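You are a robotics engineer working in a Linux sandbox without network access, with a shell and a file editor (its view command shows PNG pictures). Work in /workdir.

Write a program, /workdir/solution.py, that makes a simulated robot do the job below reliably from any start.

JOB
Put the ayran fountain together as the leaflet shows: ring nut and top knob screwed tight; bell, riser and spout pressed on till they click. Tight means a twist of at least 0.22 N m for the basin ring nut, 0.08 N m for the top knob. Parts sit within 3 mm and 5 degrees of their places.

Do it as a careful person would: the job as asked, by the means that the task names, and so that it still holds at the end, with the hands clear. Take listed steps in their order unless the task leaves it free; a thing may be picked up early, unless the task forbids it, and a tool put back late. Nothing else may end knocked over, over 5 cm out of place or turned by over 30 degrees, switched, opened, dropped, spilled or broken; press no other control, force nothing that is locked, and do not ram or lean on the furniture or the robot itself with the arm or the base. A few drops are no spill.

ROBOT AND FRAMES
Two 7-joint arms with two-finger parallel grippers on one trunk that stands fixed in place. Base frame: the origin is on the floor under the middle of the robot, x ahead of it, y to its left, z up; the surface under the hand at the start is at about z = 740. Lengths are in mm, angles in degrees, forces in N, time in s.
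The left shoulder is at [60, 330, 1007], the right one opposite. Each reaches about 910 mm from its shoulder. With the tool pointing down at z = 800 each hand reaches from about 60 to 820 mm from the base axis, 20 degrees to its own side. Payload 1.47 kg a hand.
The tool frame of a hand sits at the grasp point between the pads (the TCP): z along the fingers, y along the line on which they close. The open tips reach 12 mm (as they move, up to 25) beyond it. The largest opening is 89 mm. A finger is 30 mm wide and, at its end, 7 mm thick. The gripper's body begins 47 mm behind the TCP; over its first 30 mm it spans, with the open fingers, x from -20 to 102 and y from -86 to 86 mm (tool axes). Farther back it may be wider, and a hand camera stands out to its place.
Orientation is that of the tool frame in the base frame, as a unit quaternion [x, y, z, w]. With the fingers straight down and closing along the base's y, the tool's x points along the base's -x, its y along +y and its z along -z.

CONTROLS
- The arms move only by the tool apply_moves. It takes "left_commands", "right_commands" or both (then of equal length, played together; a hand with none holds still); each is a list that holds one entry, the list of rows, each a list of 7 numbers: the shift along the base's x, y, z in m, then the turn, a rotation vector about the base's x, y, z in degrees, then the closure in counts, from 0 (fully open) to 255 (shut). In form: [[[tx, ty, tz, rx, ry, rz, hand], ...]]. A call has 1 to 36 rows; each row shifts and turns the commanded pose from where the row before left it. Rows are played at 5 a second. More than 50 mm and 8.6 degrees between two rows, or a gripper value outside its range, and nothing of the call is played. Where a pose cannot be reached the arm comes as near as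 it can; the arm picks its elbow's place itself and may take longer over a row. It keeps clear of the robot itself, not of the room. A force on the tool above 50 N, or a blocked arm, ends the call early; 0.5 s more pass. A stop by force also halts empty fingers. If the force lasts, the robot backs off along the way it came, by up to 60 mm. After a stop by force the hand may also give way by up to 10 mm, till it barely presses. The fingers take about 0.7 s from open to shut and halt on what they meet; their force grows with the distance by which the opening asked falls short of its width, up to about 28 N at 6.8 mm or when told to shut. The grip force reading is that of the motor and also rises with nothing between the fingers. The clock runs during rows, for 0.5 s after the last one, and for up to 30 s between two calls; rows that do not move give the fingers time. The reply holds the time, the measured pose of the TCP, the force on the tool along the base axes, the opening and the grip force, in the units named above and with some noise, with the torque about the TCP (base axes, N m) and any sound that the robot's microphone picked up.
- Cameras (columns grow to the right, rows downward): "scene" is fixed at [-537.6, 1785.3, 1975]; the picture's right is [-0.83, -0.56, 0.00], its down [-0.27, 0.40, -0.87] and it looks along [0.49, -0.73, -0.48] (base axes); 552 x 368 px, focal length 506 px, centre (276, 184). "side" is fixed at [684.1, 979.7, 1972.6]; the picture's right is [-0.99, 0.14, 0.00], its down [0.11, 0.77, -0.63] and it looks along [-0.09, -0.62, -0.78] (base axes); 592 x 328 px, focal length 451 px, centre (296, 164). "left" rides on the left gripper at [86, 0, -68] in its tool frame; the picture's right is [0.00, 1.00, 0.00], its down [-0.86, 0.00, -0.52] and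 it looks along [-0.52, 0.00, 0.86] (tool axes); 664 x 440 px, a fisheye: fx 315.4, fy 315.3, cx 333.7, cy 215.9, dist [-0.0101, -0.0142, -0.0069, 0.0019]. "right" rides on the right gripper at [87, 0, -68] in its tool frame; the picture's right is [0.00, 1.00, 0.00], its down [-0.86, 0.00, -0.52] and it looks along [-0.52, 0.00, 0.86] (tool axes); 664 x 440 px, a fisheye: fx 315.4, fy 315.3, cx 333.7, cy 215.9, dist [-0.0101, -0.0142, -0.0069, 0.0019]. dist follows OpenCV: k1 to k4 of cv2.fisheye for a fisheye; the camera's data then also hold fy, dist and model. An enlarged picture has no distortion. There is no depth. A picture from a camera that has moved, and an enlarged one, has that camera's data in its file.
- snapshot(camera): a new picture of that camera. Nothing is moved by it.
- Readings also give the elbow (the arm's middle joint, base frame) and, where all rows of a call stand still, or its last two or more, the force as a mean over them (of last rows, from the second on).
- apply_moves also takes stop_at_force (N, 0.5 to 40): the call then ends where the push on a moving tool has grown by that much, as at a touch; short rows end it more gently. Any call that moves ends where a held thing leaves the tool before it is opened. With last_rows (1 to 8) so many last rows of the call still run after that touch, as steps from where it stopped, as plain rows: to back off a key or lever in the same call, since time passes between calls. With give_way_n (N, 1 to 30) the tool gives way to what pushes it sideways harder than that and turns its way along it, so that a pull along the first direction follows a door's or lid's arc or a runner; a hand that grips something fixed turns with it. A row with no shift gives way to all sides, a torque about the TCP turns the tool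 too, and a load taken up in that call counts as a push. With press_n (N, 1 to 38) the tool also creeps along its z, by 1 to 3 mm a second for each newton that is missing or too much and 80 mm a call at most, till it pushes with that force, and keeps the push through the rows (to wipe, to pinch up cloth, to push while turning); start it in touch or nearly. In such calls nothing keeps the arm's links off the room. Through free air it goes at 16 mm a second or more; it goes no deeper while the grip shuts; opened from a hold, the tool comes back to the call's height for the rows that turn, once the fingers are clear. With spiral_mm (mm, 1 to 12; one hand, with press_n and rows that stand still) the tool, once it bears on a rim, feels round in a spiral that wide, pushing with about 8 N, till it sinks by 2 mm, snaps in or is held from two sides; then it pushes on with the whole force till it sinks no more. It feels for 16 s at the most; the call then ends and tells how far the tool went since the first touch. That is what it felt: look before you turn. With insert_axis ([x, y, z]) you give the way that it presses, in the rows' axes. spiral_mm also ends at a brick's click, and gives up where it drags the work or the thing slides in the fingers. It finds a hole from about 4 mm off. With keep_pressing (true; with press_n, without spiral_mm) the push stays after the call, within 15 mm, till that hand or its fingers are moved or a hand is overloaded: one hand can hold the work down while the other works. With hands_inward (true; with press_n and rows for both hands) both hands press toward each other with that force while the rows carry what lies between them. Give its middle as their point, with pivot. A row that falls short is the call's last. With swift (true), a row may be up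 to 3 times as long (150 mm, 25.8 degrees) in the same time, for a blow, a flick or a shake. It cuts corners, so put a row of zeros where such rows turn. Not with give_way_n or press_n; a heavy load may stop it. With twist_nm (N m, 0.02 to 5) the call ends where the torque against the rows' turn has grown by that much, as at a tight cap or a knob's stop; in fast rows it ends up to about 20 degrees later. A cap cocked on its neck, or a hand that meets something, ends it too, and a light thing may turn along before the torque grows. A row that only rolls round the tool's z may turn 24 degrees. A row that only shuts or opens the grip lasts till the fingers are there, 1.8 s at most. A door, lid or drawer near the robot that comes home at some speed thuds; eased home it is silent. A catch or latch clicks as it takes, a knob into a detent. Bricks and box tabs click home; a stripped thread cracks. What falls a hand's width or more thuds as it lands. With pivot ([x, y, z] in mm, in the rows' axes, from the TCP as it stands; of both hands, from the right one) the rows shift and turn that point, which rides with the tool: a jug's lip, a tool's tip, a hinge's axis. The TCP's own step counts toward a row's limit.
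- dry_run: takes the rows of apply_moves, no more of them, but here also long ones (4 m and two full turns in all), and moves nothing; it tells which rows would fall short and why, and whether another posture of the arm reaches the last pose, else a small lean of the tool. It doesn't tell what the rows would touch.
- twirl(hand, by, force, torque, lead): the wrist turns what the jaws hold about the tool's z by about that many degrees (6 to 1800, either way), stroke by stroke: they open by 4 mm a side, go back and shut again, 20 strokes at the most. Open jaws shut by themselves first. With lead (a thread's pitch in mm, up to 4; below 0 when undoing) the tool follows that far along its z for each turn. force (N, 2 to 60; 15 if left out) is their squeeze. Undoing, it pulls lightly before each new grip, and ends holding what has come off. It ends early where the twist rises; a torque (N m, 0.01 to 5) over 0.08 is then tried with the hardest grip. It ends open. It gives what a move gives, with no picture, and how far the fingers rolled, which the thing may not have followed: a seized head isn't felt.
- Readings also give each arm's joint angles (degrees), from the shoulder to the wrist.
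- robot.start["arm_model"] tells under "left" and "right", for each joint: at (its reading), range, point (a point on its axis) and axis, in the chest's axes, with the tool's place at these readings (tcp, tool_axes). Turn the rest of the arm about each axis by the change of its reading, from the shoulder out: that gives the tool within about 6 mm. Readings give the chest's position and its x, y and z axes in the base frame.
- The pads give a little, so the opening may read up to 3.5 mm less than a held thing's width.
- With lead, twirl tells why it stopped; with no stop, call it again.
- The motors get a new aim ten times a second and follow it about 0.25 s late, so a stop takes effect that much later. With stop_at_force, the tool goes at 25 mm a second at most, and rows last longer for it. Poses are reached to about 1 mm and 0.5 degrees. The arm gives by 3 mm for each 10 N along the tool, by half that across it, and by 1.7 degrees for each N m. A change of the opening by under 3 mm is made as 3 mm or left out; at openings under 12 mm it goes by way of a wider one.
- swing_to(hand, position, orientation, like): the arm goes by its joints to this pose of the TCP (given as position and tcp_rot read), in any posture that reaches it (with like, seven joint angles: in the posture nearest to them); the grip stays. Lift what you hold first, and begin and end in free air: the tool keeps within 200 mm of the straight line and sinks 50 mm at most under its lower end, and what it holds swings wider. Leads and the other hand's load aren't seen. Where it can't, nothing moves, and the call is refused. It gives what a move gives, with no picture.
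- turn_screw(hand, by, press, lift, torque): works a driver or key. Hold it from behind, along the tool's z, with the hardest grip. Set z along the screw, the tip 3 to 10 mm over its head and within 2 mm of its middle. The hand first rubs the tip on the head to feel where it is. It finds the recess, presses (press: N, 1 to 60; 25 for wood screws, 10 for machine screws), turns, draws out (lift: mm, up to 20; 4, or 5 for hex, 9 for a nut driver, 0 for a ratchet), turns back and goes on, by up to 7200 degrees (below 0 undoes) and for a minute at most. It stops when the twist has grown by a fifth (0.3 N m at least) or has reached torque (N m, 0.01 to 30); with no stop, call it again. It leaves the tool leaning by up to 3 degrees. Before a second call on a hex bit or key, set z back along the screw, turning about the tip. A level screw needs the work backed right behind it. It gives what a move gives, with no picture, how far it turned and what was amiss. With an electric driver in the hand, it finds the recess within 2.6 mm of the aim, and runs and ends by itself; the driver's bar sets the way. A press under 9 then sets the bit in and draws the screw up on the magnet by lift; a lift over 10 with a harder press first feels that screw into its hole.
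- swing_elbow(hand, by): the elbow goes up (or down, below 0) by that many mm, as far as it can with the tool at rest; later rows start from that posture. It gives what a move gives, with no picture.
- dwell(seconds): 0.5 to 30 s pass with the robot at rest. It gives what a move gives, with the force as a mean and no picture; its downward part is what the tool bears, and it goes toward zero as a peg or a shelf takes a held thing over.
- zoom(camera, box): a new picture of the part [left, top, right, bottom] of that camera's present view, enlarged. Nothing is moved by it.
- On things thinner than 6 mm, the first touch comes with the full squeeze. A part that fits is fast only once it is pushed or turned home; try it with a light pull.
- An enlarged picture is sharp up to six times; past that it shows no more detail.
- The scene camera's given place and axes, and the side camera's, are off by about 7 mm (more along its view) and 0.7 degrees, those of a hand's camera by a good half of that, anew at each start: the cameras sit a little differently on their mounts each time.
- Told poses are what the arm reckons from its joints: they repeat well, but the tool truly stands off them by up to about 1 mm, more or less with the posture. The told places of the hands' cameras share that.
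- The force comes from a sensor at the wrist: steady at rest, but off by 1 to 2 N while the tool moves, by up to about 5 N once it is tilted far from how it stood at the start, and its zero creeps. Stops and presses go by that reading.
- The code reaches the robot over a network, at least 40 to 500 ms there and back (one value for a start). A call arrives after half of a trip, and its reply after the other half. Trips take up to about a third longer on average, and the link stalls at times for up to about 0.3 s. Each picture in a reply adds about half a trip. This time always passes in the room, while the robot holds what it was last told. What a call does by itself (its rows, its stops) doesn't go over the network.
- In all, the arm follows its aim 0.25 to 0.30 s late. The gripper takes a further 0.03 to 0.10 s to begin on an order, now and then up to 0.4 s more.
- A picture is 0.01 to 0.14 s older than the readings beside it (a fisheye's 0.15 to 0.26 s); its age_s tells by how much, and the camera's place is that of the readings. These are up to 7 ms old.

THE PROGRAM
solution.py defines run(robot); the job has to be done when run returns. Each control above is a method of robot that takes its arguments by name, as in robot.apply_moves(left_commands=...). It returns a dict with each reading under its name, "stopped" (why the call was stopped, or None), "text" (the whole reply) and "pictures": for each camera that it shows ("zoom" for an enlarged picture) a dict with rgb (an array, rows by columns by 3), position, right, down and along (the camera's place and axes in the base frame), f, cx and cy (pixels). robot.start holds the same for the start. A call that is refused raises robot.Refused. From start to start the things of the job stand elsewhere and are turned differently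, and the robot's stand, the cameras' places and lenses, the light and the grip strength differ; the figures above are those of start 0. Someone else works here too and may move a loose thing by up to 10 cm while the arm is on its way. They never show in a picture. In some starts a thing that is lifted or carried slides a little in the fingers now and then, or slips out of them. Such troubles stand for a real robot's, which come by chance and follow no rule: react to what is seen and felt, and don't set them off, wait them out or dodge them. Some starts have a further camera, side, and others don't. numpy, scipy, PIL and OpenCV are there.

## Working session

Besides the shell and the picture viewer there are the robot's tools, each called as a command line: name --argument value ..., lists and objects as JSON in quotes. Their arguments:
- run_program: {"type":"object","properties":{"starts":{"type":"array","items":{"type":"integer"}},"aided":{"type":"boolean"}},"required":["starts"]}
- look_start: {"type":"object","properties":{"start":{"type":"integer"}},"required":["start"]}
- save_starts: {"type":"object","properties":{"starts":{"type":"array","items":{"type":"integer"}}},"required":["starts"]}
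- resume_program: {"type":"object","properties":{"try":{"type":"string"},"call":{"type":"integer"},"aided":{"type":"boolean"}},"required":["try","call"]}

Start 0 reads:
time: 0.0
left_position: [431.5, 167.4, 1059.3]
left_tcp_rot: [0.0, 1.0, 0.0, 0.0]
left_wrist_force: [0.0, 0.0, 0.0]
left_ft_torque: [0.0, 0.0, 0.0]
left_gripper_width: 88.8
left_finger_force: 0.0
left_joint angles: [39.7, -14.8, -14.0, 116.7, -3.6, 77.7, -153.1]
left_elbow: [48.0, 356.1, 1302.9]
right_position: [424.2, -185.2, 1069.2]
right_tcp_rot: [0.001, 1.0, 0.002, -0.001]
right_wrist_force: [0.0, 0.0, 0.0]
right_ft_torque: [0.0, 0.0, 0.0]
right_gripper_width: 88.8
right_finger_force: 0.1
right_joint angles: [82.4, -28.2, -47.8, 116.6, -20.4, 83.6, -139.3]
right_elbow: [84.0, -441.1, 1282.0]
chest position: [0.2, 0.1, 1007.1]
chest axes: [[1.0, -0.0002, 0.0], [0.0002, 1.0, 0.0], [0.0, 0.0, 1.0]]
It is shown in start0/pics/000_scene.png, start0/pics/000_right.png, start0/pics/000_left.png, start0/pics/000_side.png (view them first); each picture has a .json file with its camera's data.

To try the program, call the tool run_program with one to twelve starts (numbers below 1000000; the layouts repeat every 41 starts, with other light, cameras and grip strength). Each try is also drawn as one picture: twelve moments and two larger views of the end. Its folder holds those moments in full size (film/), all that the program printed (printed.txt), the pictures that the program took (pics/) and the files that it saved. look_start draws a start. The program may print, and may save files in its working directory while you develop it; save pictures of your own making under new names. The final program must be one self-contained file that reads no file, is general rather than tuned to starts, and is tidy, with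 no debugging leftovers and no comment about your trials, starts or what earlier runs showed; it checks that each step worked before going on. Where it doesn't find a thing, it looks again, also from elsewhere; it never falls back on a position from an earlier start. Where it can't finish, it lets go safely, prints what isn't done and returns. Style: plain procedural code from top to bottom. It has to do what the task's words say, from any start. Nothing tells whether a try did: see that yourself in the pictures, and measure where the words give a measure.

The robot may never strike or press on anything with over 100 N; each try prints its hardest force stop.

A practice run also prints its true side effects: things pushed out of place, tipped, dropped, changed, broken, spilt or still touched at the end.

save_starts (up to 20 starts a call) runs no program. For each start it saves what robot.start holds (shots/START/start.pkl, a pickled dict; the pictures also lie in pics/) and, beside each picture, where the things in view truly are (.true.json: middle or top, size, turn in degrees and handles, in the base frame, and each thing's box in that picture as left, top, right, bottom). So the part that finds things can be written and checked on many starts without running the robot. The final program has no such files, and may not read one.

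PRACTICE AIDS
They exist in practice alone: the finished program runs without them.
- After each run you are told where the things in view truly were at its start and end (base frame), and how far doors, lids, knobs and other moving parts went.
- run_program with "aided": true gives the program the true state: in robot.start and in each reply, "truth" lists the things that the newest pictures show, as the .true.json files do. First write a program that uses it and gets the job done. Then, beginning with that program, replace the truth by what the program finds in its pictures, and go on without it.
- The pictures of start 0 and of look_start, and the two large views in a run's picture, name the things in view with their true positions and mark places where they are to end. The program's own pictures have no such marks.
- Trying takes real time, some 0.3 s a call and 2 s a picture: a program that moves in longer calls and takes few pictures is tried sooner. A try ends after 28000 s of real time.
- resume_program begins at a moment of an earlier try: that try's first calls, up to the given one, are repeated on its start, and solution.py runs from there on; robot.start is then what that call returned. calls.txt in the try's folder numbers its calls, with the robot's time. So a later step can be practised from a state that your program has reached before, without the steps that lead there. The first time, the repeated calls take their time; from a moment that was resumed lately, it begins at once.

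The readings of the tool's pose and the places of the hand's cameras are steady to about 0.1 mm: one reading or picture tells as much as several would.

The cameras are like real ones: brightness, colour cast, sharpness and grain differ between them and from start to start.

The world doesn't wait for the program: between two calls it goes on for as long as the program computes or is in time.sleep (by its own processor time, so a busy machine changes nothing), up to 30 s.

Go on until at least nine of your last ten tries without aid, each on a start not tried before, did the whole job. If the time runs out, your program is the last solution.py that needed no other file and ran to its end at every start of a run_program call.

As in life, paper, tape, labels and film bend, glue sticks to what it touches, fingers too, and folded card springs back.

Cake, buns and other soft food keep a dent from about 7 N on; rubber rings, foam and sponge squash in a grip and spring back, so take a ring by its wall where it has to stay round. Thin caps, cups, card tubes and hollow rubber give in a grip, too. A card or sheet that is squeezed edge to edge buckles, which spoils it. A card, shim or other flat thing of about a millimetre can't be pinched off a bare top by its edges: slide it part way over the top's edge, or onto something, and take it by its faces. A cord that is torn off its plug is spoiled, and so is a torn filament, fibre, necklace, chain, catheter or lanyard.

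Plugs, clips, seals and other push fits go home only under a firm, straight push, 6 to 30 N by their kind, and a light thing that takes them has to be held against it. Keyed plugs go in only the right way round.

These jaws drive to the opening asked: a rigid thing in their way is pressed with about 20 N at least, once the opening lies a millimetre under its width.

```bash
cd /workdir; ls -laR . | head -50; for f in start0/pics/*.json; do echo $f; cat $f; echo; done; nproc; free -g; python3 -V
```

```text
.:
total 16
drwxr-xr-x  4 agent agent 4096 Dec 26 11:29 .
drwxr-xr-x 22 root  root  4096 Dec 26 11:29 ..
drwxr-xr-x  2 agent agent 4096 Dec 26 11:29 pics
drwxr-xr-x  3 agent agent 4096 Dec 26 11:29 start0

./pics:
total 8
drwxr-xr-x 2 agent agent 4096 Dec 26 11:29 .
drwxr-xr-x 4 agent agent 4096 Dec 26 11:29 ..

./start0:
total 12
drwxr-xr-x 3 agent agent 4096 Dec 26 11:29 .
drwxr-xr-x 4 agent agent 4096 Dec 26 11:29 ..
drwxr-xr-x 2 agent agent 4096 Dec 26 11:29 pics

./start0/pics:
total 1416
drwxr-xr-x 2 agent agent   4096 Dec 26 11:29 .
drwxr-xr-x 3 agent agent   4096 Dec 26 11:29 ..
-rw-r--r-- 1 agent agent    272 Jan  1  1970 000_left.json
-rw-r--r-- 1 agent agent 454676 Jan  1  1970 000_left.png
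-rw-r--r-- 1 agent agent    272 Jan  1  1970 000_right.json
-rw-r--r-- 1 agent agent 329397 Jan  1  1970 000_right.png
-rw-r--r-- 1 agent agent    199 Jan  1  1970 000_scene.json
-rw-r--r-- 1 agent agent 298026 Jan  1  1970 000_scene.png
-rw-r--r-- 1 agent agent    196 Jan  1  1970 000_side.json
-rw-r--r-- 1 agent agent 334972 Jan  1  1970 000_side.png
start0/pics/000_left.json
{"position": [345.0, 168.6, 1127.1], "right": [-0.0002, 1.0, 0.0004], "down": [0.8555, -0.0001, 0.5179], "along": [0.5179, 0.0005, -0.8555], "f": 315.4, "cx": 333.7, "cy": 215.9, "fy": 315.3, "dist": [-0.0101, -0.0142, -0.0069, 0.0019], "model": "fisheye", "age_s": 0.194}
start0/pics/000_right.json
{"position": [338.1, -185.2, 1136.5], "right": [0.0009, 1.0, 0.0034], "down": [0.8561, -0.0025, 0.5168], "along": [0.5168, 0.0025, -0.8561], "f": 315.4, "cx": 333.7, "cy": 215.9, "fy": 315.3, "dist": [-0.0101, -0.0142, -0.0069, 0.0019], "model": "fisheye", "age_s": 0.231}
start0/pics/000_scene.json
{"position": [-537.6, 1785.3, 1975.0], "right": [-0.8308, -0.5566, 0.0], "down": [-0.2697, 0.4025, -0.8748], "along": [0.4869, -0.7268, -0.4845], "f": 505.5, "cx": 276.0, "cy": 184.0, "age_s": 0.039}
start0/pics/000_side.json
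{"position": [684.1, 979.7, 1972.6], "right": [-0.9907, 0.1362, 0.0], "down": [0.1061, 0.7716, -0.6272], "along": [-0.0854, -0.6214, -0.7788], "f": 450.6, "cx": 296.0, "cy": 164.0, "age_s": 0.017}
2
               total        used        free      shared  buff/cache   available
Mem:               3           0           3           0           0           3
Swap:              0           0           0
Python 3.13.15
```

View /workdir/start0/pics/000_scene.png

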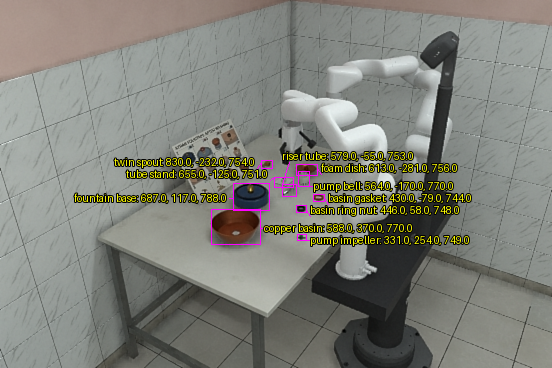

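View /workdir/start0/pics/000_right.png

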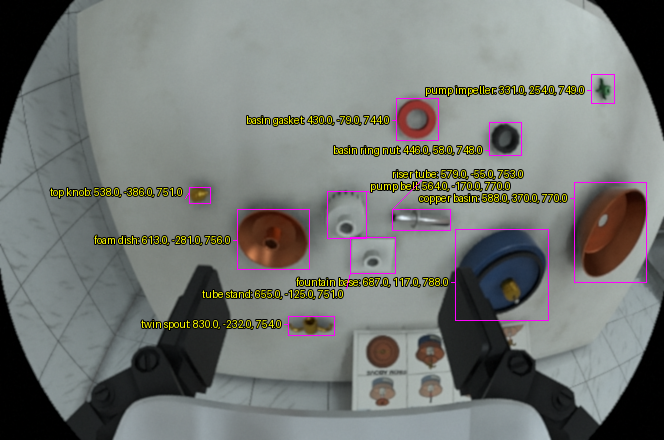

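View /workdir/start0/pics/000_left.png

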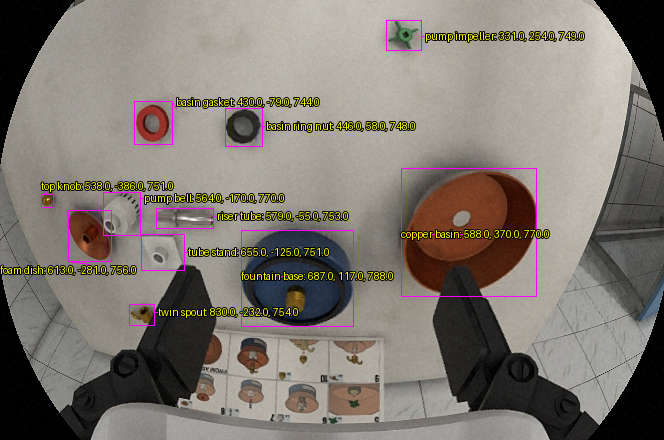

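View /workdir/start0/pics/000_side.png

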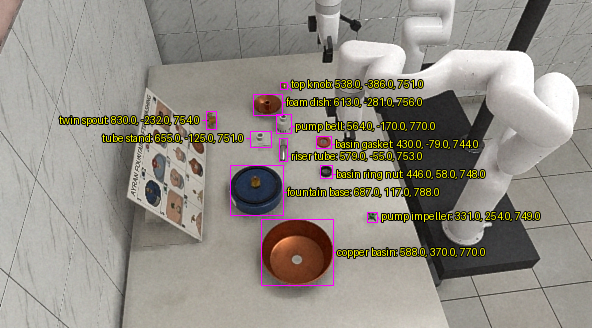

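save_starts --starts '[0,1,2,3,4,5,6,7,8,9,10,11,12,13,14,15,16,17,18,19]'

```text
shots/0: start.pkl, pics/000_scene.true.json, pics/000_right.true.json, pics/000_left.true.json, pics/000_side.true.json
shots/1: start.pkl, pics/000_scene.true.json, pics/000_right.true.json, pics/000_left.true.json
shots/2: start.pkl, pics/000_scene.true.json, pics/000_right.true.json, pics/000_left.true.json, pics/000_side.true.json
shots/3: start.pkl, pics/000_scene.true.json, pics/000_right.true.json, pics/000_left.true.json, pics/000_side.true.json
shots/4: start.pkl, pics/000_scene.true.json, pics/000_right.true.json, pics/000_left.true.json, pics/000_side.true.json
shots/5: start.pkl, pics/000_scene.true.json, pics/000_right.true.json, pics/000_left.true.json, pics/000_side.true.json
shots/6: start.pkl, pics/000_scene.true.json, pics/000_right.true.json, pics/000_left.true.json, pics/000_side.true.json
shots/7: start.pkl, pics/000_scene.true.json, pics/000_right.true.json, pics/000_left.true.json, pics/000_side.true.json
shots/8: start.pkl, pics/000_scene.true.json, pics/000_right.true.json, pics/000_left.true.json, pics/000_side.true.json
shots/9: start.pkl, pics/000_scene.true.json, pics/000_right.true.json, pics/000_left.true.json, pics/000_side.true.json
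shots/10: start.pkl, pics/000_scene.true.json, pics/000_right.true.json, pics/000_left.true.json, pics/000_side.true.json
shots/11: start.pkl, pics/000_scene.true.json, pics/000_right.true.json, pics/000_left.true.json, pics/000_side.true.json
shots/12: start.pkl, pics/000_scene.true.json, pics/000_right.true.json, pics/000_left.true.json, pics/000_side.true.json
shots/13: start.pkl, pics/000_scene.true.json, pics/000_right.true.json, pics/000_left.true.json, pics/000_side.true.json
shots/14: start.pkl, pics/000_scene.true.json, pics/000_right.true.json, pics/000_left.true.json, pics/000_side.true.json
shots/15: start.pkl, pics/000_scene.true.json, pics/000_right.true.json, pics/000_left.true.json, pics/000_side.true.json
shots/16: start.pkl, pics/000_scene.true.json, pics/000_right.true.json, pics/000_left.true.json, pics/000_side.true.json
shots/17: start.pkl, pics/000_scene.true.json, pics/000_right.true.json, pics/000_left.true.json, pics/000_side.true.json
shots/18: start.pkl, pics/000_scene.true.json, pics/000_right.true.json, pics/000_left.true.json, pics/000_side.true.json
shots/19: start.pkl, pics/000_scene.true.json, pics/000_right.true.json, pics/000_left.true.json, pics/000_side.true.json
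```

```bash
cd /workdir; ls -R shots | head -40; cat shots/0/pics/*true.json | head -150
```

```text
shots:
0
1
10
11
12
13
14
15
16
17
18
19
2
3
4
5
6
7
8
9

shots/0:
pics
start.pkl

shots/0/pics:
000_left.json
000_left.png
000_left.true.json
000_right.json
000_right.png
000_right.true.json
000_scene.json
000_scene.png
000_scene.true.json
000_side.json
000_side.png
000_side.true.json

{"time_s": 0.0, "things": [{"name": "fountain base", "centre": [687.0, 117.0, 788.0], "size": [170.0, 170.0, 96.0], "yaw": 91.0, "tilt": 0, "foot_top_z": [740.0, 836.0], "box": [241, 230, 353, 326]}, {"name": "basin gasket", "centre": [430.0, -79.0, 744.0], "size": [52.0, 52.0, 9.0], "yaw": -171.0, "tilt": 0, "foot_top_z": [740.0, 749.0], "box": [134, 101, 172, 144]}, {"name": "copper basin", "centre": [588.0, 370.0, 770.0], "size": [209.0, 209.0, 60.0], "yaw": -16.0, "tilt": 0, "foot_top_z": [740.0, 800.0], "box": [401, 168, 536, 296]}, {"name": "pump impeller", "centre": [331.0, 254.0, 749.0], "size": [38.0, 38.0, 18.0], "yaw": -152.0, "tilt": 0, "foot_top_z": [740.0, 758.0], "box": [386, 20, 421, 50]}, {"name": "foam dish", "centre": [613.0, -281.0, 756.0], "size": [111.0, 111.0, 32.0], "yaw": 1.0, "tilt": 0, "foot_top_z": [740.0, 772.0], "box": [68, 210, 111, 261]}, {"name": "basin ring nut", "centre": [446.0, 58.0, 748.0], "size": [43.0, 43.0, 16.0], "yaw": 100.0, "tilt": 0, "foot_top_z": [740.0, 756.0], "box": [225, 108, 262, 146]}, {"name": "pump bell", "centre": [564.0, -170.0, 770.0], "size": [53.0, 53.0, 61.0], "yaw": -60.0, "tilt": 0, "foot_top_z": [740.0, 801.0], "box": [103, 192, 140, 235]}, {"name": "riser tube", "centre": [579.0, -55.0, 753.0], "size": [29.0, 29.0, 92.0], "yaw": 21.0, "tilt": 96, "foot_top_z": [731.0, 775.0], "box": [156, 208, 213, 228]}, {"name": "twin spout",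 "centre": [830.0, -232.0, 754.0], "size": [90.0, 28.0, 36.0], "yaw": 92.0, "tilt": 90, "foot_top_z": [740.0, 768.0], "box": [129, 304, 154, 325]}, {"name": "top knob", "centre": [538.0, -386.0, 751.0], "size": [23.0, 23.0, 28.0], "yaw": 99.0, "tilt": 90, "foot_top_z": [740.0, 763.0], "box": [41, 194, 53, 207]}, {"name": "tube stand", "centre": [655.0, -125.0, 751.0], "size": [70.0, 70.0, 22.0], "yaw": -90.0, "tilt": 0, "foot_top_z": [740.0, 762.0], "box": [141, 234, 184, 270]}]}{"time_s": 0.0, "things": [{"name": "fountain base", "centre": [687.0, 117.0, 788.0], "size": [170.0, 170.0, 96.0], "yaw": 91.0, "tilt": 0, "foot_top_z": [740.0, 836.0], "box": [455, 229, 548, 320]}, {"name": "basin gasket", "centre": [430.0, -79.0, 744.0], "size": [52.0, 52.0, 9.0], "yaw": -171.0, "tilt": 0, "foot_top_z": [740.0, 749.0], "box": [396, 98, 438, 140]}, {"name": "copper basin", "centre": [588.0, 370.0, 770.0], "size": [209.0, 209.0, 60.0], "yaw": -16.0, "tilt": 0, "foot_top_z": [740.0, 800.0], "box": [574, 182, 646, 282]}, {"name": "pump impeller", "centre": [331.0, 254.0, 749.0], "size": [38.0, 38.0, 18.0], "yaw": -152.0, "tilt": 0, "foot_top_z": [740.0, 758.0], "box": [591, 74, 614, 103]}, {"name": "foam dish", "centre": [613.0, -281.0, 756.0], "size": [111.0, 111.0, 32.0], "yaw": 1.0, "tilt": 0, "foot_top_z": [740.0, 772.0], "box": [237, 209, 309, 269]}, {"name": "basin ring nut", "centre": [446.0, 58.0, 748.0], "size": [43.0, 43.0, 16.0], "yaw": 100.0, "tilt": 0, "foot_top_z": [740.0, 756.0], "box": [489, 122, 521, 155]}, {"name": "pump bell", "centre": [564.0, -170.0, 770.0], "size": [53.0, 53.0, 61.0], "yaw": -60.0, "tilt": 0, "foot_top_z": [740.0, 801.0], "box": [327, 191, 366, 238]}, {"name": "riser tube", "centre": [579.0, -55.0, 753.0], "size": [29.0, 29.0, 92.0], "yaw": 21.0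, "tilt": 96, "foot_top_z": [731.0, 775.0], "box": [392, 209, 450, 230]}, {"name": "twin spout", "centre": [830.0, -232.0, 754.0], "size": [90.0, 28.0, 36.0], "yaw": 92.0, "tilt": 90, "foot_top_z": [740.0, 768.0], "box": [288, 316, 334, 335]}, {"name": "top knob", "centre": [538.0, -386.0, 751.0], "size": [23.0, 23.0, 28.0], "yaw": 99.0, "tilt": 90, "foot_top_z": [740.0, 763.0], "box": [189, 187, 210, 203]}, {"name": "tube stand", "centre": [655.0, -125.0, 751.0], "size": [70.0, 70.0, 22.0], "yaw": -90.0, "tilt": 0, "foot_top_z": [740.0, 762.0], "box": [350, 237, 395, 273]}]}{"time_s": 0.0, "things": [{"name": "fountain base", "centre": [687.0, 117.0, 788.0], "size": [170.0, 170.0, 96.0], "yaw": 91.0, "tilt": 0, "foot_top_z": [740.0, 836.0], "box": [233, 183, 269, 210]}, {"name": "basin gasket", "centre": [430.0, -79.0, 744.0], "size": [52.0, 52.0, 9.0], "yaw": -171.0, "tilt": 0, "foot_top_z": [740.0, 749.0], "box": [313, 194, 324, 201]}, {"name": "copper basin", "centre": [588.0, 370.0, 770.0], "size": [209.0, 209.0, 60.0], "yaw": -16.0, "tilt": 0, "foot_top_z": [740.0, 800.0], "box": [211, 209, 260, 244]}, {"name": "pump impeller", "centre": [331.0, 254.0, 749.0], "size": [38.0, 38.0, 18.0], "yaw": -152.0, "tilt": 0, "foot_top_z": [740.0, 758.0], "box": [297, 234, 306, 240]}, {"name": "foam dish", "centre": [613.0, -281.0, 756.0], "size": [111.0, 111.0, 32.0], "yaw": 1.0, "tilt": 0, "foot_top_z": [740.0, 772.0], "box": [296, 164, 317, 175]}, {"name": "basin ring nut", "centre": [446.0, 58.0, 748.0], "size": [43.0, 43.0, 16.0], "yaw": 100.0, "tilt": 0, "foot_top_z": [740.0, 756.0], "box": [296, 205, 306, 212]}, {"name": "pump bell", "centre": [564.0, -170.0, 770.0], "size": [53.0, 53.0, 61.0], "yaw": -60.0, "tilt": 0, "foot_top_z": [740.0, 801.0], "box": [298, 171, 309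, 186]}, {"name": "riser tube", "centre": [579.0, -55.0, 753.0], "size": [29.0, 29.0, 92.0], "yaw": 21.0, "tilt": 96, "foot_top_z": [731.0, 775.0], "box": [282, 184, 296, 196]}, {"name": "twin spout", "centre": [830.0, -232.0, 754.0], "size": [90.0, 28.0, 36.0], "yaw": 92.0, "tilt": 90, "foot_top_z": [740.0, 768.0], "box": [261, 160, 272, 168]}, {"name": "top knob", "centre": [538.0, -386.0, 751.0], "size": [23.0, 23.0, 28.0], "yaw": 99.0, "tilt": 90, "foot_top_z": [740.0, 763.0]}, {"name": "tube stand", "centre": [655.0, -125.0, 751.0], "size": [70.0, 70.0, 22.0], "yaw": -90.0, "tilt": 0, "foot_top_z": [740.0, 762.0], "box": [274, 177, 293, 187]}]}{"time_s": 0.0, "things": [{"name": "fountain base", "centre": [687.0, 117.0, 788.0], "size": [170.0, 170.0, 96.0], "yaw": 91.0, "tilt": 0, "foot_top_z": [740.0, 836.0], "box": [230, 165, 283, 215]}, {"name": "basin gasket", "centre": [430.0, -79.0, 744.0], "size": [52.0, 52.0, 9.0], "yaw": -171.0, "tilt": 0, "foot_top_z": [740.0, 749.0], "box": [316, 136, 331, 148]}, {"name": "copper basin", "centre": [588.0, 370.0, 770.0], "size": [209.0, 209.0, 60.0], "yaw": -16.0, "tilt": 0, "foot_top_z": [740.0, 800.0], "box": [261, 219, 333, 285]}, {"name": "pump impeller", "centre": [331.0, 254.0, 749.0], "size": [38.0, 38.0, 18.0], "yaw": -152.0, "tilt": 0, "foot_top_z": [740.0, 758.0], "box": [367, 212, 377, 222]}, {"name": "foam dish", "centre": [613.0, -281.0, 756.0], "size": [111.0, 111.0, 32.0], "yaw": 1.0, "tilt": 0, "foot_top_z": [740.0, 772.0], "box": [253, 94, 282, 115]}, {"name": "basin ring nut", "centre": [446.0, 58.0, 748.0], "size": [43.0, 43.0, 16.0], "yaw": 100.0, "tilt": 0, "foot_top_z": [740.0, 756.0], "box": [320, 165, 332, 178]}, {"name": "pump bell", "centre": [564.0, -170.0, 770.0], "size": [53.0, 53.0, 61.0], "yaw":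 -60.0, "tilt": 0, "foot_top_z": [740.0, 801.0], "box": [276, 114, 291, 133]}, {"name": "riser tube", "centre": [579.0, -55.0, 753.0], "size": [29.0, 29.0, 92.0], "yaw": 21.0, "tilt": 96, "foot_top_z": [731.0, 775.0], "box": [279, 138, 287, 161]}, {"name": "twin spout", "centre": [830.0, -232.0, 754.0], "size": [90.0, 28.0, 36.0], "yaw": 92.0, "tilt": 90, "foot_top_z": [740.0, 768.0], "box": [206, 111, 216, 129]}, {"name": "top knob", "centre": [538.0, -386.0, 751.0], "size": [23.0, 23.0, 28.0], "yaw": 99.0, "tilt": 90, "foot_top_z": [740.0, 763.0], "box": [280, 82, 287, 89]}, {"name": "tube stand", "centre": [655.0, -125.0, 751.0], "size": [70.0, 70.0, 22.0], "yaw": -90.0, "tilt": 0, "foot_top_z": [740.0, 762.0], "box": [250, 131, 271, 147]}]}
```

save_starts --starts '[20,21,22,23,24,25,26,27,28,29,30,31,32,33,34,35,36,37,38,39]'

```text
shots/20: start.pkl, pics/000_scene.true.json, pics/000_right.true.json, pics/000_left.true.json, pics/000_side.true.json
shots/21: start.pkl, pics/000_scene.true.json, pics/000_right.true.json, pics/000_left.true.json, pics/000_side.true.json
shots/22: start.pkl, pics/000_scene.true.json, pics/000_right.true.json, pics/000_left.true.json, pics/000_side.true.json
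shots/23: start.pkl, pics/000_scene.true.json, pics/000_right.true.json, pics/000_left.true.json, pics/000_side.true.json
shots/24: start.pkl, pics/000_scene.true.json, pics/000_right.true.json, pics/000_left.true.json, pics/000_side.true.json
shots/25: start.pkl, pics/000_scene.true.json, pics/000_right.true.json, pics/000_left.true.json, pics/000_side.true.json
shots/26: start.pkl, pics/000_scene.true.json, pics/000_right.true.json, pics/000_left.true.json
shots/27: start.pkl, pics/000_scene.true.json, pics/000_right.true.json, pics/000_left.true.json, pics/000_side.true.json
shots/28: start.pkl, pics/000_scene.true.json, pics/000_right.true.json, pics/000_left.true.json, pics/000_side.true.json
shots/29: start.pkl, pics/000_scene.true.json, pics/000_right.true.json, pics/000_left.true.json, pics/000_side.true.json
shots/30: start.pkl, pics/000_scene.true.json, pics/000_right.true.json, pics/000_left.true.json, pics/000_side.true.json
shots/31: start.pkl, pics/000_scene.true.json, pics/000_right.true.json, pics/000_left.true.json, pics/000_side.true.json
shots/32: start.pkl, pics/000_scene.true.json, pics/000_right.true.json, pics/000_left.true.json, pics/000_side.true.json
shots/33: start.pkl, pics/000_scene.true.json, pics/000_right.true.json, pics/000_left.true.json, pics/000_side.true.json
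shots/34: start.pkl, pics/000_scene.true.json, pics/000_right.true.json, pics/000_left.true.json, pics/000_side.true.json
shots/35: start.pkl, pics/000_scene.true.json, pics/000_right.true.json, pics/000_left.true.json, pics/000_side.true.json
shots/36: start.pkl, pics/000_scene.true.json, pics/000_right.true.json, pics/000_left.true.json, pics/000_side.true.json
shots/37: start.pkl, pics/000_scene.true.json, pics/000_right.true.json, pics/000_left.true.json, pics/000_side.true.json
shots/38: start.pkl, pics/000_scene.true.json, pics/000_right.true.json, pics/000_left.true.json, pics/000_side.true.json
shots/39: start.pkl, pics/000_scene.true.json, pics/000_right.true.json, pics/000_left.true.json, pics/000_side.true.json
```

save_starts --starts '[40,41,42,43]'

```text
shots/40: start.pkl, pics/000_scene.true.json, pics/000_right.true.json, pics/000_left.true.json, pics/000_side.true.json
shots/41: start.pkl, pics/000_scene.true.json, pics/000_right.true.json, pics/000_left.true.json, pics/000_side.true.json
shots/42: start.pkl, pics/000_scene.true.json, pics/000_right.true.json, pics/000_left.true.json, pics/000_side.true.json
shots/43: start.pkl, pics/000_scene.true.json, pics/000_right.true.json, pics/000_left.true.json, pics/000_side.true.json
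```

```bash
cd /workdir; mkdir -p tools; cat > tools/truth.py <<'E'
import json,glob,pickle,sys
def truth(s):
    T={}
    for f in glob.glob(f'/workdir/shots/{s}/pics/*.true.json'):
        for t in json.load(open(f))['things']:
            T[t['name']]=t
    return T
if __name__=='__main__':
    for s in range(44):
        T=truth(s)
        print('start',s, len(T))
        if s<5:
          for n in sorted(T):
            t=T[n]; print('   ',n,t['centre'],t['size'],t['yaw'],t['tilt'],t['foot_top_z'], {k:v for k,v in t.items() if k not in ('name','centre','size','yaw','tilt','foot_top_z','box')})
E
python3 tools/truth.py; python3 -c "
import pickle
d=pickle.load(open('shots/0/start.pkl','rb'))
for k,v in d.items():
    if k!='pictures': print(k,repr(v)[:3000])
print({k:list(v.keys()) for k,v in d['pictures'].items()})
"
```

```text
start 0 11
    basin gasket [430.0, -79.0, 744.0] [52.0, 52.0, 9.0] -171.0 0 [740.0, 749.0] {}
    basin ring nut [446.0, 58.0, 748.0] [43.0, 43.0, 16.0] 100.0 0 [740.0, 756.0] {}
    copper basin [588.0, 370.0, 770.0] [209.0, 209.0, 60.0] -16.0 0 [740.0, 800.0] {}
    foam dish [613.0, -281.0, 756.0] [111.0, 111.0, 32.0] 1.0 0 [740.0, 772.0] {}
    fountain base [687.0, 117.0, 788.0] [170.0, 170.0, 96.0] 91.0 0 [740.0, 836.0] {}
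    pump bell [564.0, -170.0, 770.0] [53.0, 53.0, 61.0] -60.0 0 [740.0, 801.0] {}
    pump impeller [331.0, 254.0, 749.0] [38.0, 38.0, 18.0] -152.0 0 [740.0, 758.0] {}
    riser tube [579.0, -55.0, 753.0] [29.0, 29.0, 92.0] 21.0 96 [731.0, 775.0] {}
    top knob [538.0, -386.0, 751.0] [23.0, 23.0, 28.0] 99.0 90 [740.0, 763.0] {}
    tube stand [655.0, -125.0, 751.0] [70.0, 70.0, 22.0] -90.0 0 [740.0, 762.0] {}
    twin spout [830.0, -232.0, 754.0] [90.0, 28.0, 36.0] 92.0 90 [740.0, 768.0] {}
start 1 11
    basin gasket [552.0, 425.0, 744.0] [52.0, 52.0, 9.0] 168.0 0 [740.0, 749.0] {}
    basin ring nut [515.0, 506.0, 748.0] [43.0, 43.0, 16.0] 55.0 0 [740.0, 756.0] {}
    copper basin [762.0, 383.0, 770.0] [209.0, 209.0, 60.0] -2.0 0 [740.0, 800.0] {}
    foam dish [566.0, -243.0, 756.0] [111.0, 111.0, 32.0] 81.0 0 [740.0, 772.0] {}
    fountain base [641.0, 148.0, 788.0] [170.0, 170.0, 96.0] -84.0 0 [740.0, 836.0] {}
    pump bell [505.0, 344.0, 770.0] [53.0, 53.0, 61.0] 92.0 0 [740.0, 801.0] {}
    pump impeller [622.0, 579.0, 749.0] [38.0, 38.0, 18.0] 89.0 0 [740.0, 758.0] {}
    riser tube [511.0, -63.0, 753.0] [29.0, 29.0, 92.0] 174.0 96 [731.0, 775.0] {}
    top knob [829.0, -178.0, 751.0] [23.0, 23.0, 28.0] -32.0 90 [740.0, 763.0] {}
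    tube stand [705.0, -25.0, 751.0] [70.0, 70.0, 22.0] -90.0 0 [740.0, 762.0] {}
    twin spout [437.0, 100.0, 754.0] [90.0, 28.0, 36.0] -117.0 90 [740.0, 768.0] {}
start 2 10
    basin gasket [414.0, -69.0, 744.0] [52.0, 52.0, 9.0] -85.0 0 [740.0, 749.0] {}
    basin ring nut [403.0, 439.0, 748.0] [43.0, 43.0, 16.0] -132.0 0 [740.0, 756.0] {}
    copper basin [675.0, 343.0, 770.0] [209.0, 209.0, 60.0] -126.0 0 [740.0, 800.0] {}
    foam dish [668.0, -264.0, 756.0] [111.0, 111.0, 32.0] -10.0 0 [740.0, 772.0] {}
    fountain base [696.0, 45.0, 788.0] [170.0, 170.0, 96.0] -123.0 0 [740.0, 836.0] {}
    pump bell [525.0, -88.0, 770.0] [53.0, 53.0, 61.0] -180.0 0 [740.0, 801.0] {}
    pump impeller [455.0, 224.0, 749.0] [38.0, 38.0, 18.0] -50.0 0 [740.0, 758.0] {}
    riser tube [408.0, -335.0, 753.0] [29.0, 29.0, 92.0] 4.0 96 [730.0, 776.0] {}
    top knob [497.0, 140.0, 751.0] [23.0, 23.0, 28.0] 109.0 90 [740.0, 763.0] {}
    twin spout [418.0, -216.0, 754.0] [90.0, 28.0, 36.0] 54.0 90 [740.0, 768.0] {}
start 3 11
    basin gasket [543.0, 294.0, 744.0] [52.0, 52.0, 9.0] -99.0 0 [740.0, 749.0] {}
    basin ring nut [764.0, 62.0, 748.0] [43.0, 43.0, 16.0] 119.0 0 [740.0, 756.0] {}
    copper basin [735.0, 352.0, 770.0] [209.0, 209.0, 60.0] -1.0 0 [740.0, 800.0] {}
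    foam dish [349.0, -235.0, 756.0] [111.0, 111.0, 32.0] -81.0 0 [740.0, 772.0] {}
    fountain base [607.0, 49.0, 788.0] [170.0, 170.0, 96.0] -93.0 0 [740.0, 836.0] {}
    pump bell [385.0, 20.0, 770.0] [53.0, 53.0, 61.0] 5.0 0 [740.0, 801.0] {}
    pump impeller [404.0, 238.0, 749.0] [38.0, 38.0, 18.0] -102.0 0 [740.0, 758.0] {}
    riser tube [478.0, 186.0, 753.0] [29.0, 29.0, 92.0] 53.0 96 [732.0, 775.0] {}
    top knob [744.0, -210.0, 751.0] [23.0, 23.0, 28.0] 122.0 90 [740.0, 763.0] {}
    tube stand [655.0, -125.0, 751.0] [70.0, 70.0, 22.0] -90.0 0 [740.0, 762.0] {}
    twin spout [532.0, -103.0, 754.0] [90.0, 28.0, 36.0] -160.0 90 [740.0, 768.0] {}
start 4 11
    basin gasket [460.0, 68.0, 744.0] [52.0, 52.0, 9.0] 142.0 0 [740.0, 749.0] {}
    basin ring nut [348.0, 31.0, 748.0] [43.0, 43.0, 16.0] -89.0 0 [740.0, 756.0] {}
    copper basin [656.0, 356.0, 770.0] [209.0, 209.0, 60.0] -69.0 0 [740.0, 800.0] {}
    foam dish [739.0, -364.0, 756.0] [111.0, 111.0, 32.0] 83.0 0 [740.0, 772.0] {}
    fountain base [642.0, 42.0, 788.0] [170.0, 170.0, 96.0] -68.0 0 [740.0, 836.0] {}
    pump bell [436.0, -225.0, 770.0] [53.0, 53.0, 61.0] -118.0 0 [740.0, 801.0] {}
    pump impeller [380.0, 239.0, 749.0] [38.0, 38.0, 18.0] 127.0 0 [740.0, 758.0] {}
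    riser tube [401.0, -100.0, 753.0] [29.0, 29.0, 92.0] 94.0 96 [733.0, 773.0] {}
    top knob [581.0, -219.0, 751.0] [23.0, 23.0, 28.0] -155.0 90 [740.0, 763.0] {}
    tube stand [655.0, -225.0, 751.0] [70.0, 70.0, 22.0] -90.0 0 [740.0, 762.0] {}
    twin spout [453.0, -327.0, 754.0] [90.0, 28.0, 36.0] -159.0 90 [740.0, 768.0] {}
start 5 11
start 6 10
start 7 11
start 8 11
start 9 10
start 10 11
start 11 11
start 12 11
start 13 11
start 14 10
start 15 10
start 16 10
start 17 11
start 18 11
start 19 11
start 20 11
start 21 10
start 22 11
start 23 11
start 24 10
start 25 11
start 26 10
start 27 10
start 28 10
start 29 10
start 30 11
start 31 11
start 32 11
start 33 11
start 34 10
start 35 11
start 36 10
start 37 11
start 38 11
start 39 11
start 40 11
start 41 11
start 42 11
start 43 11
stopped None
text 'time: 0.0\nleft_position: [431.5, 167.4, 1059.3]\nleft_tcp_rot: [0.0, 1.0, 0.0, 0.0]\nleft_wrist_force: [0.0, 0.0, 0.0]\nleft_ft_torque: [0.0, 0.0, 0.0]\nleft_gripper_width: 88.8\nleft_finger_force: 0.0\nleft_joint angles: [39.7, -14.8, -14.0, 116.7, -3.6, 77.7, -153.1]\nleft_elbow: [48.0, 356.1, 1302.9]\nright_position: [424.2, -185.2, 1069.2]\nright_tcp_rot: [0.001, 1.0, 0.002, -0.001]\nright_wrist_force: [0.0, 0.0, 0.0]\nright_ft_torque: [0.0, 0.0, 0.0]\nright_gripper_width: 88.8\nright_finger_force: 0.1\nright_joint angles: [82.4, -28.2, -47.8, 116.6, -20.4, 83.6, -139.3]\nright_elbow: [84.0, -441.1, 1282.0]\nchest position: [0.2, 0.1, 1007.1]\nchest axes: [[1.0, -0.0002, 0.0], [0.0002, 1.0, 0.0], [0.0, 0.0, 1.0]]'
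time 0.0
left_position [431.5, 167.4, 1059.3]
left_tcp_rot [0.0, 1.0, 0.0, 0.0]
left_wrist_force [0.0, 0.0, 0.0]
left_ft_torque [0.0, 0.0, 0.0]
left_gripper_width 88.8
left_finger_force 0.0
left_joint angles [39.7, -14.8, -14.0, 116.7, -3.6, 77.7, -153.1]
left_elbow [48.0, 356.1, 1302.9]
right_position [424.2, -185.2, 1069.2]
right_tcp_rot [0.001, 1.0, 0.002, -0.001]
right_wrist_force [0.0, 0.0, 0.0]
right_ft_torque [0.0, 0.0, 0.0]
right_gripper_width 88.8
right_finger_force 0.1
right_joint angles [82.4, -28.2, -47.8, 116.6, -20.4, 83.6, -139.3]
right_elbow [84.0, -441.1, 1282.0]
chest position [0.2, 0.1, 1007.1]
chest axes [[1.0, -0.0002, 0.0], [0.0002, 1.0, 0.0], [0.0, 0.0, 1.0]]
arm_model {'left': {'at': [39.65, -14.84, -14.01, 116.72, -3.63, 77.71, -153.13], 'range': [[-175.0, 175.0], [-116.0, 118.0], [-175.0, 175.0], [-3.0, 181.0], [-175.0, 175.0], [-95.0, 178.0], [-175.0, 175.0]], 'point': [[60.0, 330.0, 0.0], [60.0, 330.0, 0.0], [2.2, 377.9, 283.2], [48.2, 356.2, 296.3], [363.7, 201.9, 299.0], [363.7, 201.9, 299.0], [431.5, 167.6, 202.0]], 'axis': [[0.0, 0.0, -1.0], [0.6381, 0.7699, 0.0], [0.1972, -0.1634, -0.9667], [0.439, 0.8963, -0.062], [-0.8716, 0.4416, 0.2126], [0.452, 0.892, -0.0001], [-0.0001, 0.0002, 1.0]], 'slides': [False, False, False, False, False, False, False], 'tcp': [431.5, 167.5, 52.2], 'tool_axes': [[-1.0, 0.0, -0.0001], [0.0, 1.0, -0.0002], [0.0001, -0.0002, -1.0]]}, 'right': {'at': [82.45, -28.16, -47.83, 116.58, -20.44, 83.55, -139.34], 'range': [[-175.0, 175.0], [-116.0, 118.0], [-175.0, 175.0], [-3.0, 181.0], [-175.0, 175.0], [-95.0, 178.0], [-175.0, 175.0]], 'point': [[60.0, -330.0, 0.0], [60.0, -330.0, 0.0], [41.8, -467.1, 258.3], [84.5, -441.4, 275.0], [366.8, -235.3, 309.0], [366.8, -235.3, 309.0], [424.4, -185.5, 212.0]], 'axis': [[0.0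, 0.0, 1.0], [-0.9913, 0.1315, 0.0], [-0.062, -0.4678, 0.8817], [-0.5796, 0.7361, 0.3497], [0.7545, 0.6469, -0.1112], [-0.6507, 0.7594, 0.0028], [-0.001, 0.0029, -1.0]], 'slides': [False, False, False, False, False, False, False], 'tcp': [424.2, -185.1, 62.3], 'tool_axes': [[-1.0, 0.0011, 0.001], [0.0011, 1.0, 0.0029], [-0.001, 0.0029, -1.0]]}}
{'scene': ['position', 'right', 'down', 'along', 'f', 'cx', 'cy', 'age_s', 'rgb'], 'right': ['position', 'right', 'down', 'along', 'f', 'cx', 'cy', 'fy', 'dist', 'model', 'age_s', 'rgb'], 'left': ['position', 'right', 'down', 'along', 'f', 'cx', 'cy', 'fy', 'dist', 'model', 'age_s', 'rgb'], 'side': ['position', 'right', 'down', 'along', 'f', 'cx', 'cy', 'age_s', 'rgb']}
```

```bash
cd /workdir; cat > tools/summ.py <<'E'
import sys; sys.path.insert(0,'tools')
from truth import truth
import numpy as np, pickle
D={}
for s in range(44):
    T=truth(s)
    for n,t in T.items(): D.setdefault(n,[]).append(t['centre']+t['size']+[t['tilt']]+t['foot_top_z'])
for n,v in D.items():
    v=np.array(v); print(n,len(v)); print('  min',v.min(0)); print('  max',v.max(0))
for s in range(44):
    T=truth(s); d=pickle.load(open(f'shots/{s}/start.pkl','rb'))
    print(s,d['left_position'],d['right_position'],d['chest position'],T['fountain base']['centre'],T['copper basin']['centre'],T.get('tube stand',{}).get('centre'),list(d['pictures']), d['pictures']['left']['rgb'].shape, d['pictures']['left']['f'])
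E
python3 tools/summ.py
cat > solution.py <<'E'
import numpy as np
def run(robot):
    for cam in ('scene','side'):
        pass
    r=robot.zoom(camera='scene',box=[160,110,260,205])
    r=robot.zoom(camera='side',box=[120,85,230,245])
    r=robot.dry_run(left_commands=[[[0.1,0,0,0,0,0,0]]])
    print(r)
    r=robot.apply_moves(left_commands=[[[0.04,-0.02,0.0,0,-8,0,0]]*6])
    print(r['text'], r.keys())
    print({k:list(v.keys()) for k,v in r['pictures'].items()})
    r=robot.snapshot(camera='left')
    print(r['text'])
E
```

```text
fountain base 44
  min [ 364. -128.  788.  170.  170.   96.    0.  740.  836.]
  max [747. 234. 788. 170. 170.  96.   0. 740. 836.]
basin gasket 44
  min [ 370. -268.  744.   52.   52.    9.    0.  740.  749.]
  max [828. 471. 744.  52.  52.   9.   0. 740. 749.]
copper basin 44
  min [588. 209. 770. 209. 209.  60.   0. 740. 800.]
  max [762. 512. 770. 209. 209.  60.   0. 740. 800.]
pump impeller 44
  min [ 331. -191.  749.   38.   38.   18.    0.  740.  758.]
  max [776. 579. 749.  38.  38.  18.   0. 740. 758.]
foam dish 44
  min [ 349. -469.  756.  111.  111.   32.    0.  740.  772.]
  max [ 832. -116.  756.  111.  111.   32.    0.  740.  772.]
basin ring nut 44
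  min [335. -93. 748.  43.  43.  16.   0. 740. 756.]
  max [764. 525. 748.  43.  43.  16.   0. 740. 756.]
pump bell 44
  min [ 339. -352.  770.   53.   53.   61.    0.  740.  801.]
  max [804. 344. 770.  53.  53.  61.   0. 740. 801.]
riser tube 44
  min [ 365. -559.  753.   29.   29.   92.   96.  728.  773.]
  max [879. 216. 753.  29.  29.  92.  96. 734. 779.]
twin spout 44
  min [ 336. -439.  754.   90.   28.   36.   90.  740.  768.]
  max [830. 100. 754.  90.  28.  36.  90. 740. 768.]
top knob 44
  min [ 385. -440.  751.   23.   23.   28.   90.  740.  763.]
  max [853. 140. 751.  23.  23.  28.  90. 740. 763.]
tube stand 30
  min [ 655. -325.  751.   70.   70.   22.    0.  740.  762.]
  max [705. -25. 751.  70.  70.  22.   0. 740. 762.]
0 [431.5, 167.4, 1059.3] [424.2, -185.2, 1069.2] [0.2, 0.1, 1007.1] [687.0, 117.0, 788.0] [588.0, 370.0, 770.0] [655.0, -125.0, 751.0] ['scene', 'right', 'left', 'side'] (440, 664, 3) 315.4
1 [387.1, 253.2, 1057.1] [450.9, -106.6, 1049.5] [0.2, 0.1, 1007.1] [641.0, 148.0, 788.0] [762.0, 383.0, 770.0] [705.0, -25.0, 751.0] ['scene', 'right', 'left'] (440, 664, 3) 315.4
2 [440.7, 142.0, 1043.1] [366.6, -138.0, 1117.0] [-0.2, -0.1, 1007.1] [696.0, 45.0, 788.0] [675.0, 343.0, 770.0] None ['scene', 'right', 'left', 'side'] (440, 664, 3) 315.4
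3 [419.7, 195.5, 1023.2] [424.9, -183.6, 1043.3] [0.0, 0.0, 1007.0] [607.0, 49.0, 788.0] [735.0, 352.0, 770.0] [655.0, -125.0, 751.0] ['scene', 'right', 'left', 'side'] (440, 664, 3) 315.4
4 [370.3, 127.5, 1110.7] [403.2, -227.2, 1053.4] [0.2, -0.1, 1007.0] [642.0, 42.0, 788.0] [656.0, 356.0, 770.0] [655.0, -225.0, 751.0] ['scene', 'right', 'left', 'side'] (440, 664, 3) 315.4
5 [374.0, 115.9, 1121.3] [391.9, -245.2, 1085.8] [-0.2, -0.2, 1006.9] [470.0, -50.0, 788.0] [673.0, 214.0, 770.0] [655.0, -175.0, 751.0] ['scene', 'right', 'left', 'side'] (440, 664, 3) 315.4
6 [362.3, 149.0, 1096.7] [368.2, -133.3, 1081.0] [-0.1, 0.2, 1006.9] [747.0, 136.0, 788.0] [720.0, 410.0, 770.0] None ['scene', 'right', 'left', 'side'] (440, 664, 3) 315.4
7 [356.3, 163.9, 1105.0] [430.8, -169.9, 1022.0] [-0.1, -0.0, 1007.1] [680.0, 99.0, 788.0] [685.0, 384.0, 770.0] [655.0, -125.0, 751.0] ['scene', 'right', 'left', 'side'] (440, 664, 3) 315.4
8 [381.1, 89.7, 1112.8] [399.1, -232.3, 1070.3] [0.1, -0.1, 1007.0] [364.0, -18.0, 788.0] [646.0, 324.0, 770.0] [655.0, -125.0, 751.0] ['scene', 'right', 'left', 'side'] (440, 664, 3) 315.4
9 [373.6, 116.1, 1091.1] [377.8, -267.1, 1097.0] [0.1, 0.1, 1007.1] [635.0, 24.0, 788.0] [707.0, 239.0, 770.0] None ['scene', 'right', 'left', 'side'] (440, 664, 3) 315.4
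10 [427.6, 177.1, 1025.1] [434.1, -161.7, 1039.5] [-0.1, 0.0, 1006.8] [678.0, 101.0, 788.0] [693.0, 333.0, 770.0] [655.0, -75.0, 751.0] ['scene', 'right', 'left', 'side'] (440, 664, 3) 315.4
11 [371.1, 124.7, 1090.7] [405.4, -222.9, 1041.7] [0.0, 0.0, 1007.1] [484.0, 69.0, 788.0] [616.0, 399.0, 770.0] [655.0, -125.0, 751.0] ['scene', 'right', 'left', 'side'] (440, 664, 3) 315.4
12 [398.9, 233.6, 1097.0] [442.0, -137.9, 1044.0] [-0.0, -0.3, 1006.9] [659.0, 79.0, 788.0] [703.0, 367.0, 770.0] [705.0, -75.0, 751.0] ['scene', 'right', 'left', 'side'] (440, 664, 3) 315.4
13 [376.0, 109.1, 1089.7] [409.6, -216.1, 1093.0] [-0.1, -0.0, 1007.1] [605.0, -50.0, 788.0] [635.0, 209.0, 770.0] [655.0, -225.0, 751.0] ['scene', 'right', 'left', 'side'] (440, 664, 3) 315.4
14 [397.0, 238.4, 1108.7] [380.7, -91.8, 1119.7] [-0.1, -0.3, 1006.9] [669.0, 170.0, 788.0] [653.0, 463.0, 770.0] None ['scene', 'right', 'left', 'side'] (440, 664, 3) 315.4
15 [427.3, 252.2, 1065.5] [360.2, -154.6, 1093.7] [-0.2, 0.1, 1007.2] [612.0, 90.0, 788.0] [685.0, 350.0, 770.0] None ['scene', 'right', 'left', 'side'] (440, 664, 3) 315.4
16 [458.3, 299.1, 1037.3] [364.5, -142.7, 1105.1] [0.1, -0.1, 1006.9] [723.0, 83.0, 788.0] [690.0, 364.0, 770.0] None ['scene', 'right', 'left', 'side'] (440, 664, 3) 315.4
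17 [402.2, 229.6, 1089.9] [377.4, -106.1, 1084.6] [0.1, 0.1, 1007.0] [586.0, 87.0, 788.0] [705.0, 463.0, 770.0] [655.0, -75.0, 751.0] ['scene', 'right', 'left', 'side'] (440, 664, 3) 315.4
18 [396.1, 239.5, 1047.4] [384.4, -75.1, 1067.1] [0.1, -0.0, 1006.9] [665.0, 136.0, 788.0] [693.0, 476.0, 770.0] [655.0, -25.0, 751.0] ['scene', 'right', 'left', 'side'] (440, 664, 3) 315.4
19 [349.0, 178.1, 1109.6] [415.6, -204.1, 1041.1] [0.0, 0.0, 1007.0] [638.0, 158.0, 788.0] [731.0, 388.0, 770.0] [655.0, -125.0, 751.0] ['scene', 'right', 'left', 'side'] (440, 664, 3) 315.4
20 [383.7, 259.1, 1121.0] [440.0, -143.6, 1017.2] [0.0, -0.0, 1007.0] [712.0, 194.0, 788.0] [725.0, 425.0, 770.0] [655.0, -25.0, 751.0] ['scene', 'right', 'left', 'side'] (440, 664, 3) 315.4
21 [356.9, 160.8, 1122.4] [441.8, -137.7, 1064.3] [-0.0, -0.1, 1006.9] [685.0, 102.0, 788.0] [735.0, 512.0, 770.0] None ['scene', 'right', 'left', 'side'] (440, 664, 3) 315.4
22 [469.5, 265.8, 1017.6] [440.8, -139.9, 1025.2] [-0.1, 0.1, 1007.0] [581.0, 85.0, 788.0] [690.0, 426.0, 770.0] [655.0, -125.0, 751.0] ['scene', 'right', 'left', 'side'] (440, 664, 3) 315.4
23 [439.1, 144.9, 1043.5] [405.8, -222.3, 1086.3] [0.1, 0.0, 1006.8] [700.0, 61.0, 788.0] [711.0, 315.0, 770.0] [655.0, -125.0, 751.0] ['scene', 'right', 'left', 'side'] (440, 664, 3) 315.4
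24 [475.4, 358.0, 1023.9] [383.0, -79.8, 1107.1] [0.1, -0.1, 1007.1] [410.0, 234.0, 788.0] [728.0, 428.0, 770.0] None ['scene', 'right', 'left', 'side'] (440, 664, 3) 315.4
25 [344.5, 186.8, 1126.7] [378.7, -98.9, 1063.1] [-0.0, -0.1, 1007.0] [551.0, 152.0, 788.0] [678.0, 447.0, 770.0] [655.0, -25.0, 751.0] ['scene', 'right', 'left', 'side'] (440, 664, 3) 315.4
26 [434.3, 159.6, 1044.8] [353.1, -170.1, 1097.6] [-0.1, -0.2, 1007.0] [464.0, 20.0, 788.0] [675.0, 323.0, 770.0] None ['scene', 'right', 'left'] (440, 664, 3) 315.4
27 [438.7, 146.8, 1054.3] [337.8, -198.3, 1115.3] [0.1, -0.0, 1006.9] [530.0, 32.0, 788.0] [638.0, 248.0, 770.0] None ['scene', 'right', 'left', 'side'] (440, 664, 3) 315.4
28 [382.0, 87.4, 1069.5] [387.7, -253.0, 1108.0] [-0.1, 0.1, 1007.0] [676.0, -38.0, 788.0] [728.0, 338.0, 770.0] None ['scene', 'right', 'left', 'side'] (440, 664, 3) 315.4
29 [358.3, 157.2, 1115.7] [413.9, -208.0, 1094.4] [-0.1, 0.1, 1007.1] [688.0, 87.0, 788.0] [713.0, 329.0, 770.0] None ['scene', 'right', 'left', 'side'] (440, 664, 3) 315.4
30 [462.7, 1.9, 1116.2] [439.5, -412.8, 1074.7] [0.0, -0.1, 1007.1] [714.0, -128.0, 788.0] [626.0, 267.0, 770.0] [655.0, -325.0, 751.0] ['scene', 'right', 'left', 'side'] (440, 664, 3) 315.4
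31 [453.2, 92.9, 1028.2] [393.6, -243.7, 1082.1] [0.0, 0.1, 1006.8] [681.0, -25.0, 788.0] [615.0, 308.0, 770.0] [655.0, -225.0, 751.0] ['scene', 'right', 'left', 'side'] (440, 664, 3) 315.4
32 [380.6, 93.0, 1112.5] [479.8, -313.9, 1039.2] [0.1, 0.1, 1007.0] [622.0, 24.0, 788.0] [677.0, 316.0, 770.0] [655.0, -175.0, 751.0] ['scene', 'right', 'left', 'side'] (440, 664, 3) 315.4
33 [436.6, 153.5, 1031.5] [432.7, -163.7, 1069.3] [-0.1, 0.2, 1007.0] [619.0, 64.0, 788.0] [757.0, 305.0, 770.0] [705.0, -175.0, 751.0] ['scene', 'right', 'left', 'side'] (440, 664, 3) 315.4
34 [466.4, 260.5, 1021.0] [356.5, -162.4, 1090.5] [-0.1, 0.0, 1007.0] [557.0, 91.0, 788.0] [721.0, 349.0, 770.0] None ['scene', 'right', 'left', 'side'] (440, 664, 3) 315.4
35 [374.6, 111.9, 1076.7] [404.8, -223.9, 1033.2] [0.2, -0.1, 1007.2] [707.0, -27.0, 788.0] [739.0, 276.0, 770.0] [705.0, -225.0, 751.0] ['scene', 'right', 'left', 'side'] (440, 664, 3) 315.4
36 [452.4, 302.4, 1029.9] [386.0, -65.6, 1111.2] [0.2, -0.0, 1006.8] [433.0, 234.0, 788.0] [690.0, 422.0, 770.0] None ['scene', 'right', 'left', 'side'] (440, 664, 3) 315.4
37 [447.8, 671.1, 997.1] [427.2, -177.4, 1023.5] [0.1, 0.1, 1006.8] [548.0, 105.0, 788.0] [741.0, 388.0, 770.0] [705.0, -75.0, 751.0] ['scene', 'right', 'left', 'side'] (440, 664, 3) 315.4
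38 [423.3, 186.9, 1045.8] [431.5, -253.2, 1021.0] [0.1, -0.1, 1007.0] [697.0, 49.0, 788.0] [645.0, 367.0, 770.0] [655.0, -125.0, 751.0] ['scene', 'right', 'left', 'side'] (440, 664, 3) 315.4
39 [376.4, 106.0, 1096.1] [419.1, -197.3, 1061.1] [-0.1, 0.1, 1007.0] [602.0, 46.0, 788.0] [655.0, 289.0, 770.0] [655.0, -125.0, 751.0] ['scene', 'right', 'left', 'side'] (440, 664, 3) 315.4
40 [367.7, 134.6, 1109.1] [408.9, -298.8, 1038.2] [-0.0, -0.0, 1006.9] [737.0, 1.0, 788.0] [716.0, 410.0, 770.0] [705.0, -175.0, 751.0] ['scene', 'right', 'left', 'side'] (440, 664, 3) 315.4
41 [412.8, 209.1, 1060.7] [427.9, -176.4, 1079.2] [0.0, 0.1, 1007.0] [687.0, 117.0, 788.0] [588.0, 370.0, 770.0] [655.0, -125.0, 751.0] ['scene', 'right', 'left', 'side'] (440, 664, 3) 315.4
42 [369.5, 279.2, 1093.3] [449.0, -110.3, 1019.0] [0.2, 0.1, 1006.9] [641.0, 148.0, 788.0] [762.0, 383.0, 770.0] [705.0, -25.0, 751.0] ['scene', 'right', 'left', 'side'] (440, 664, 3) 315.4
43 [369.0, 131.9, 1092.9] [406.2, -221.4, 1067.8] [-0.2, -0.0, 1007.0] [696.0, 44.0, 788.0] [675.0, 343.0, 770.0] [655.0, -125.0, 751.0] ['scene', 'right', 'left', 'side'] (440, 664, 3) 315.4
```

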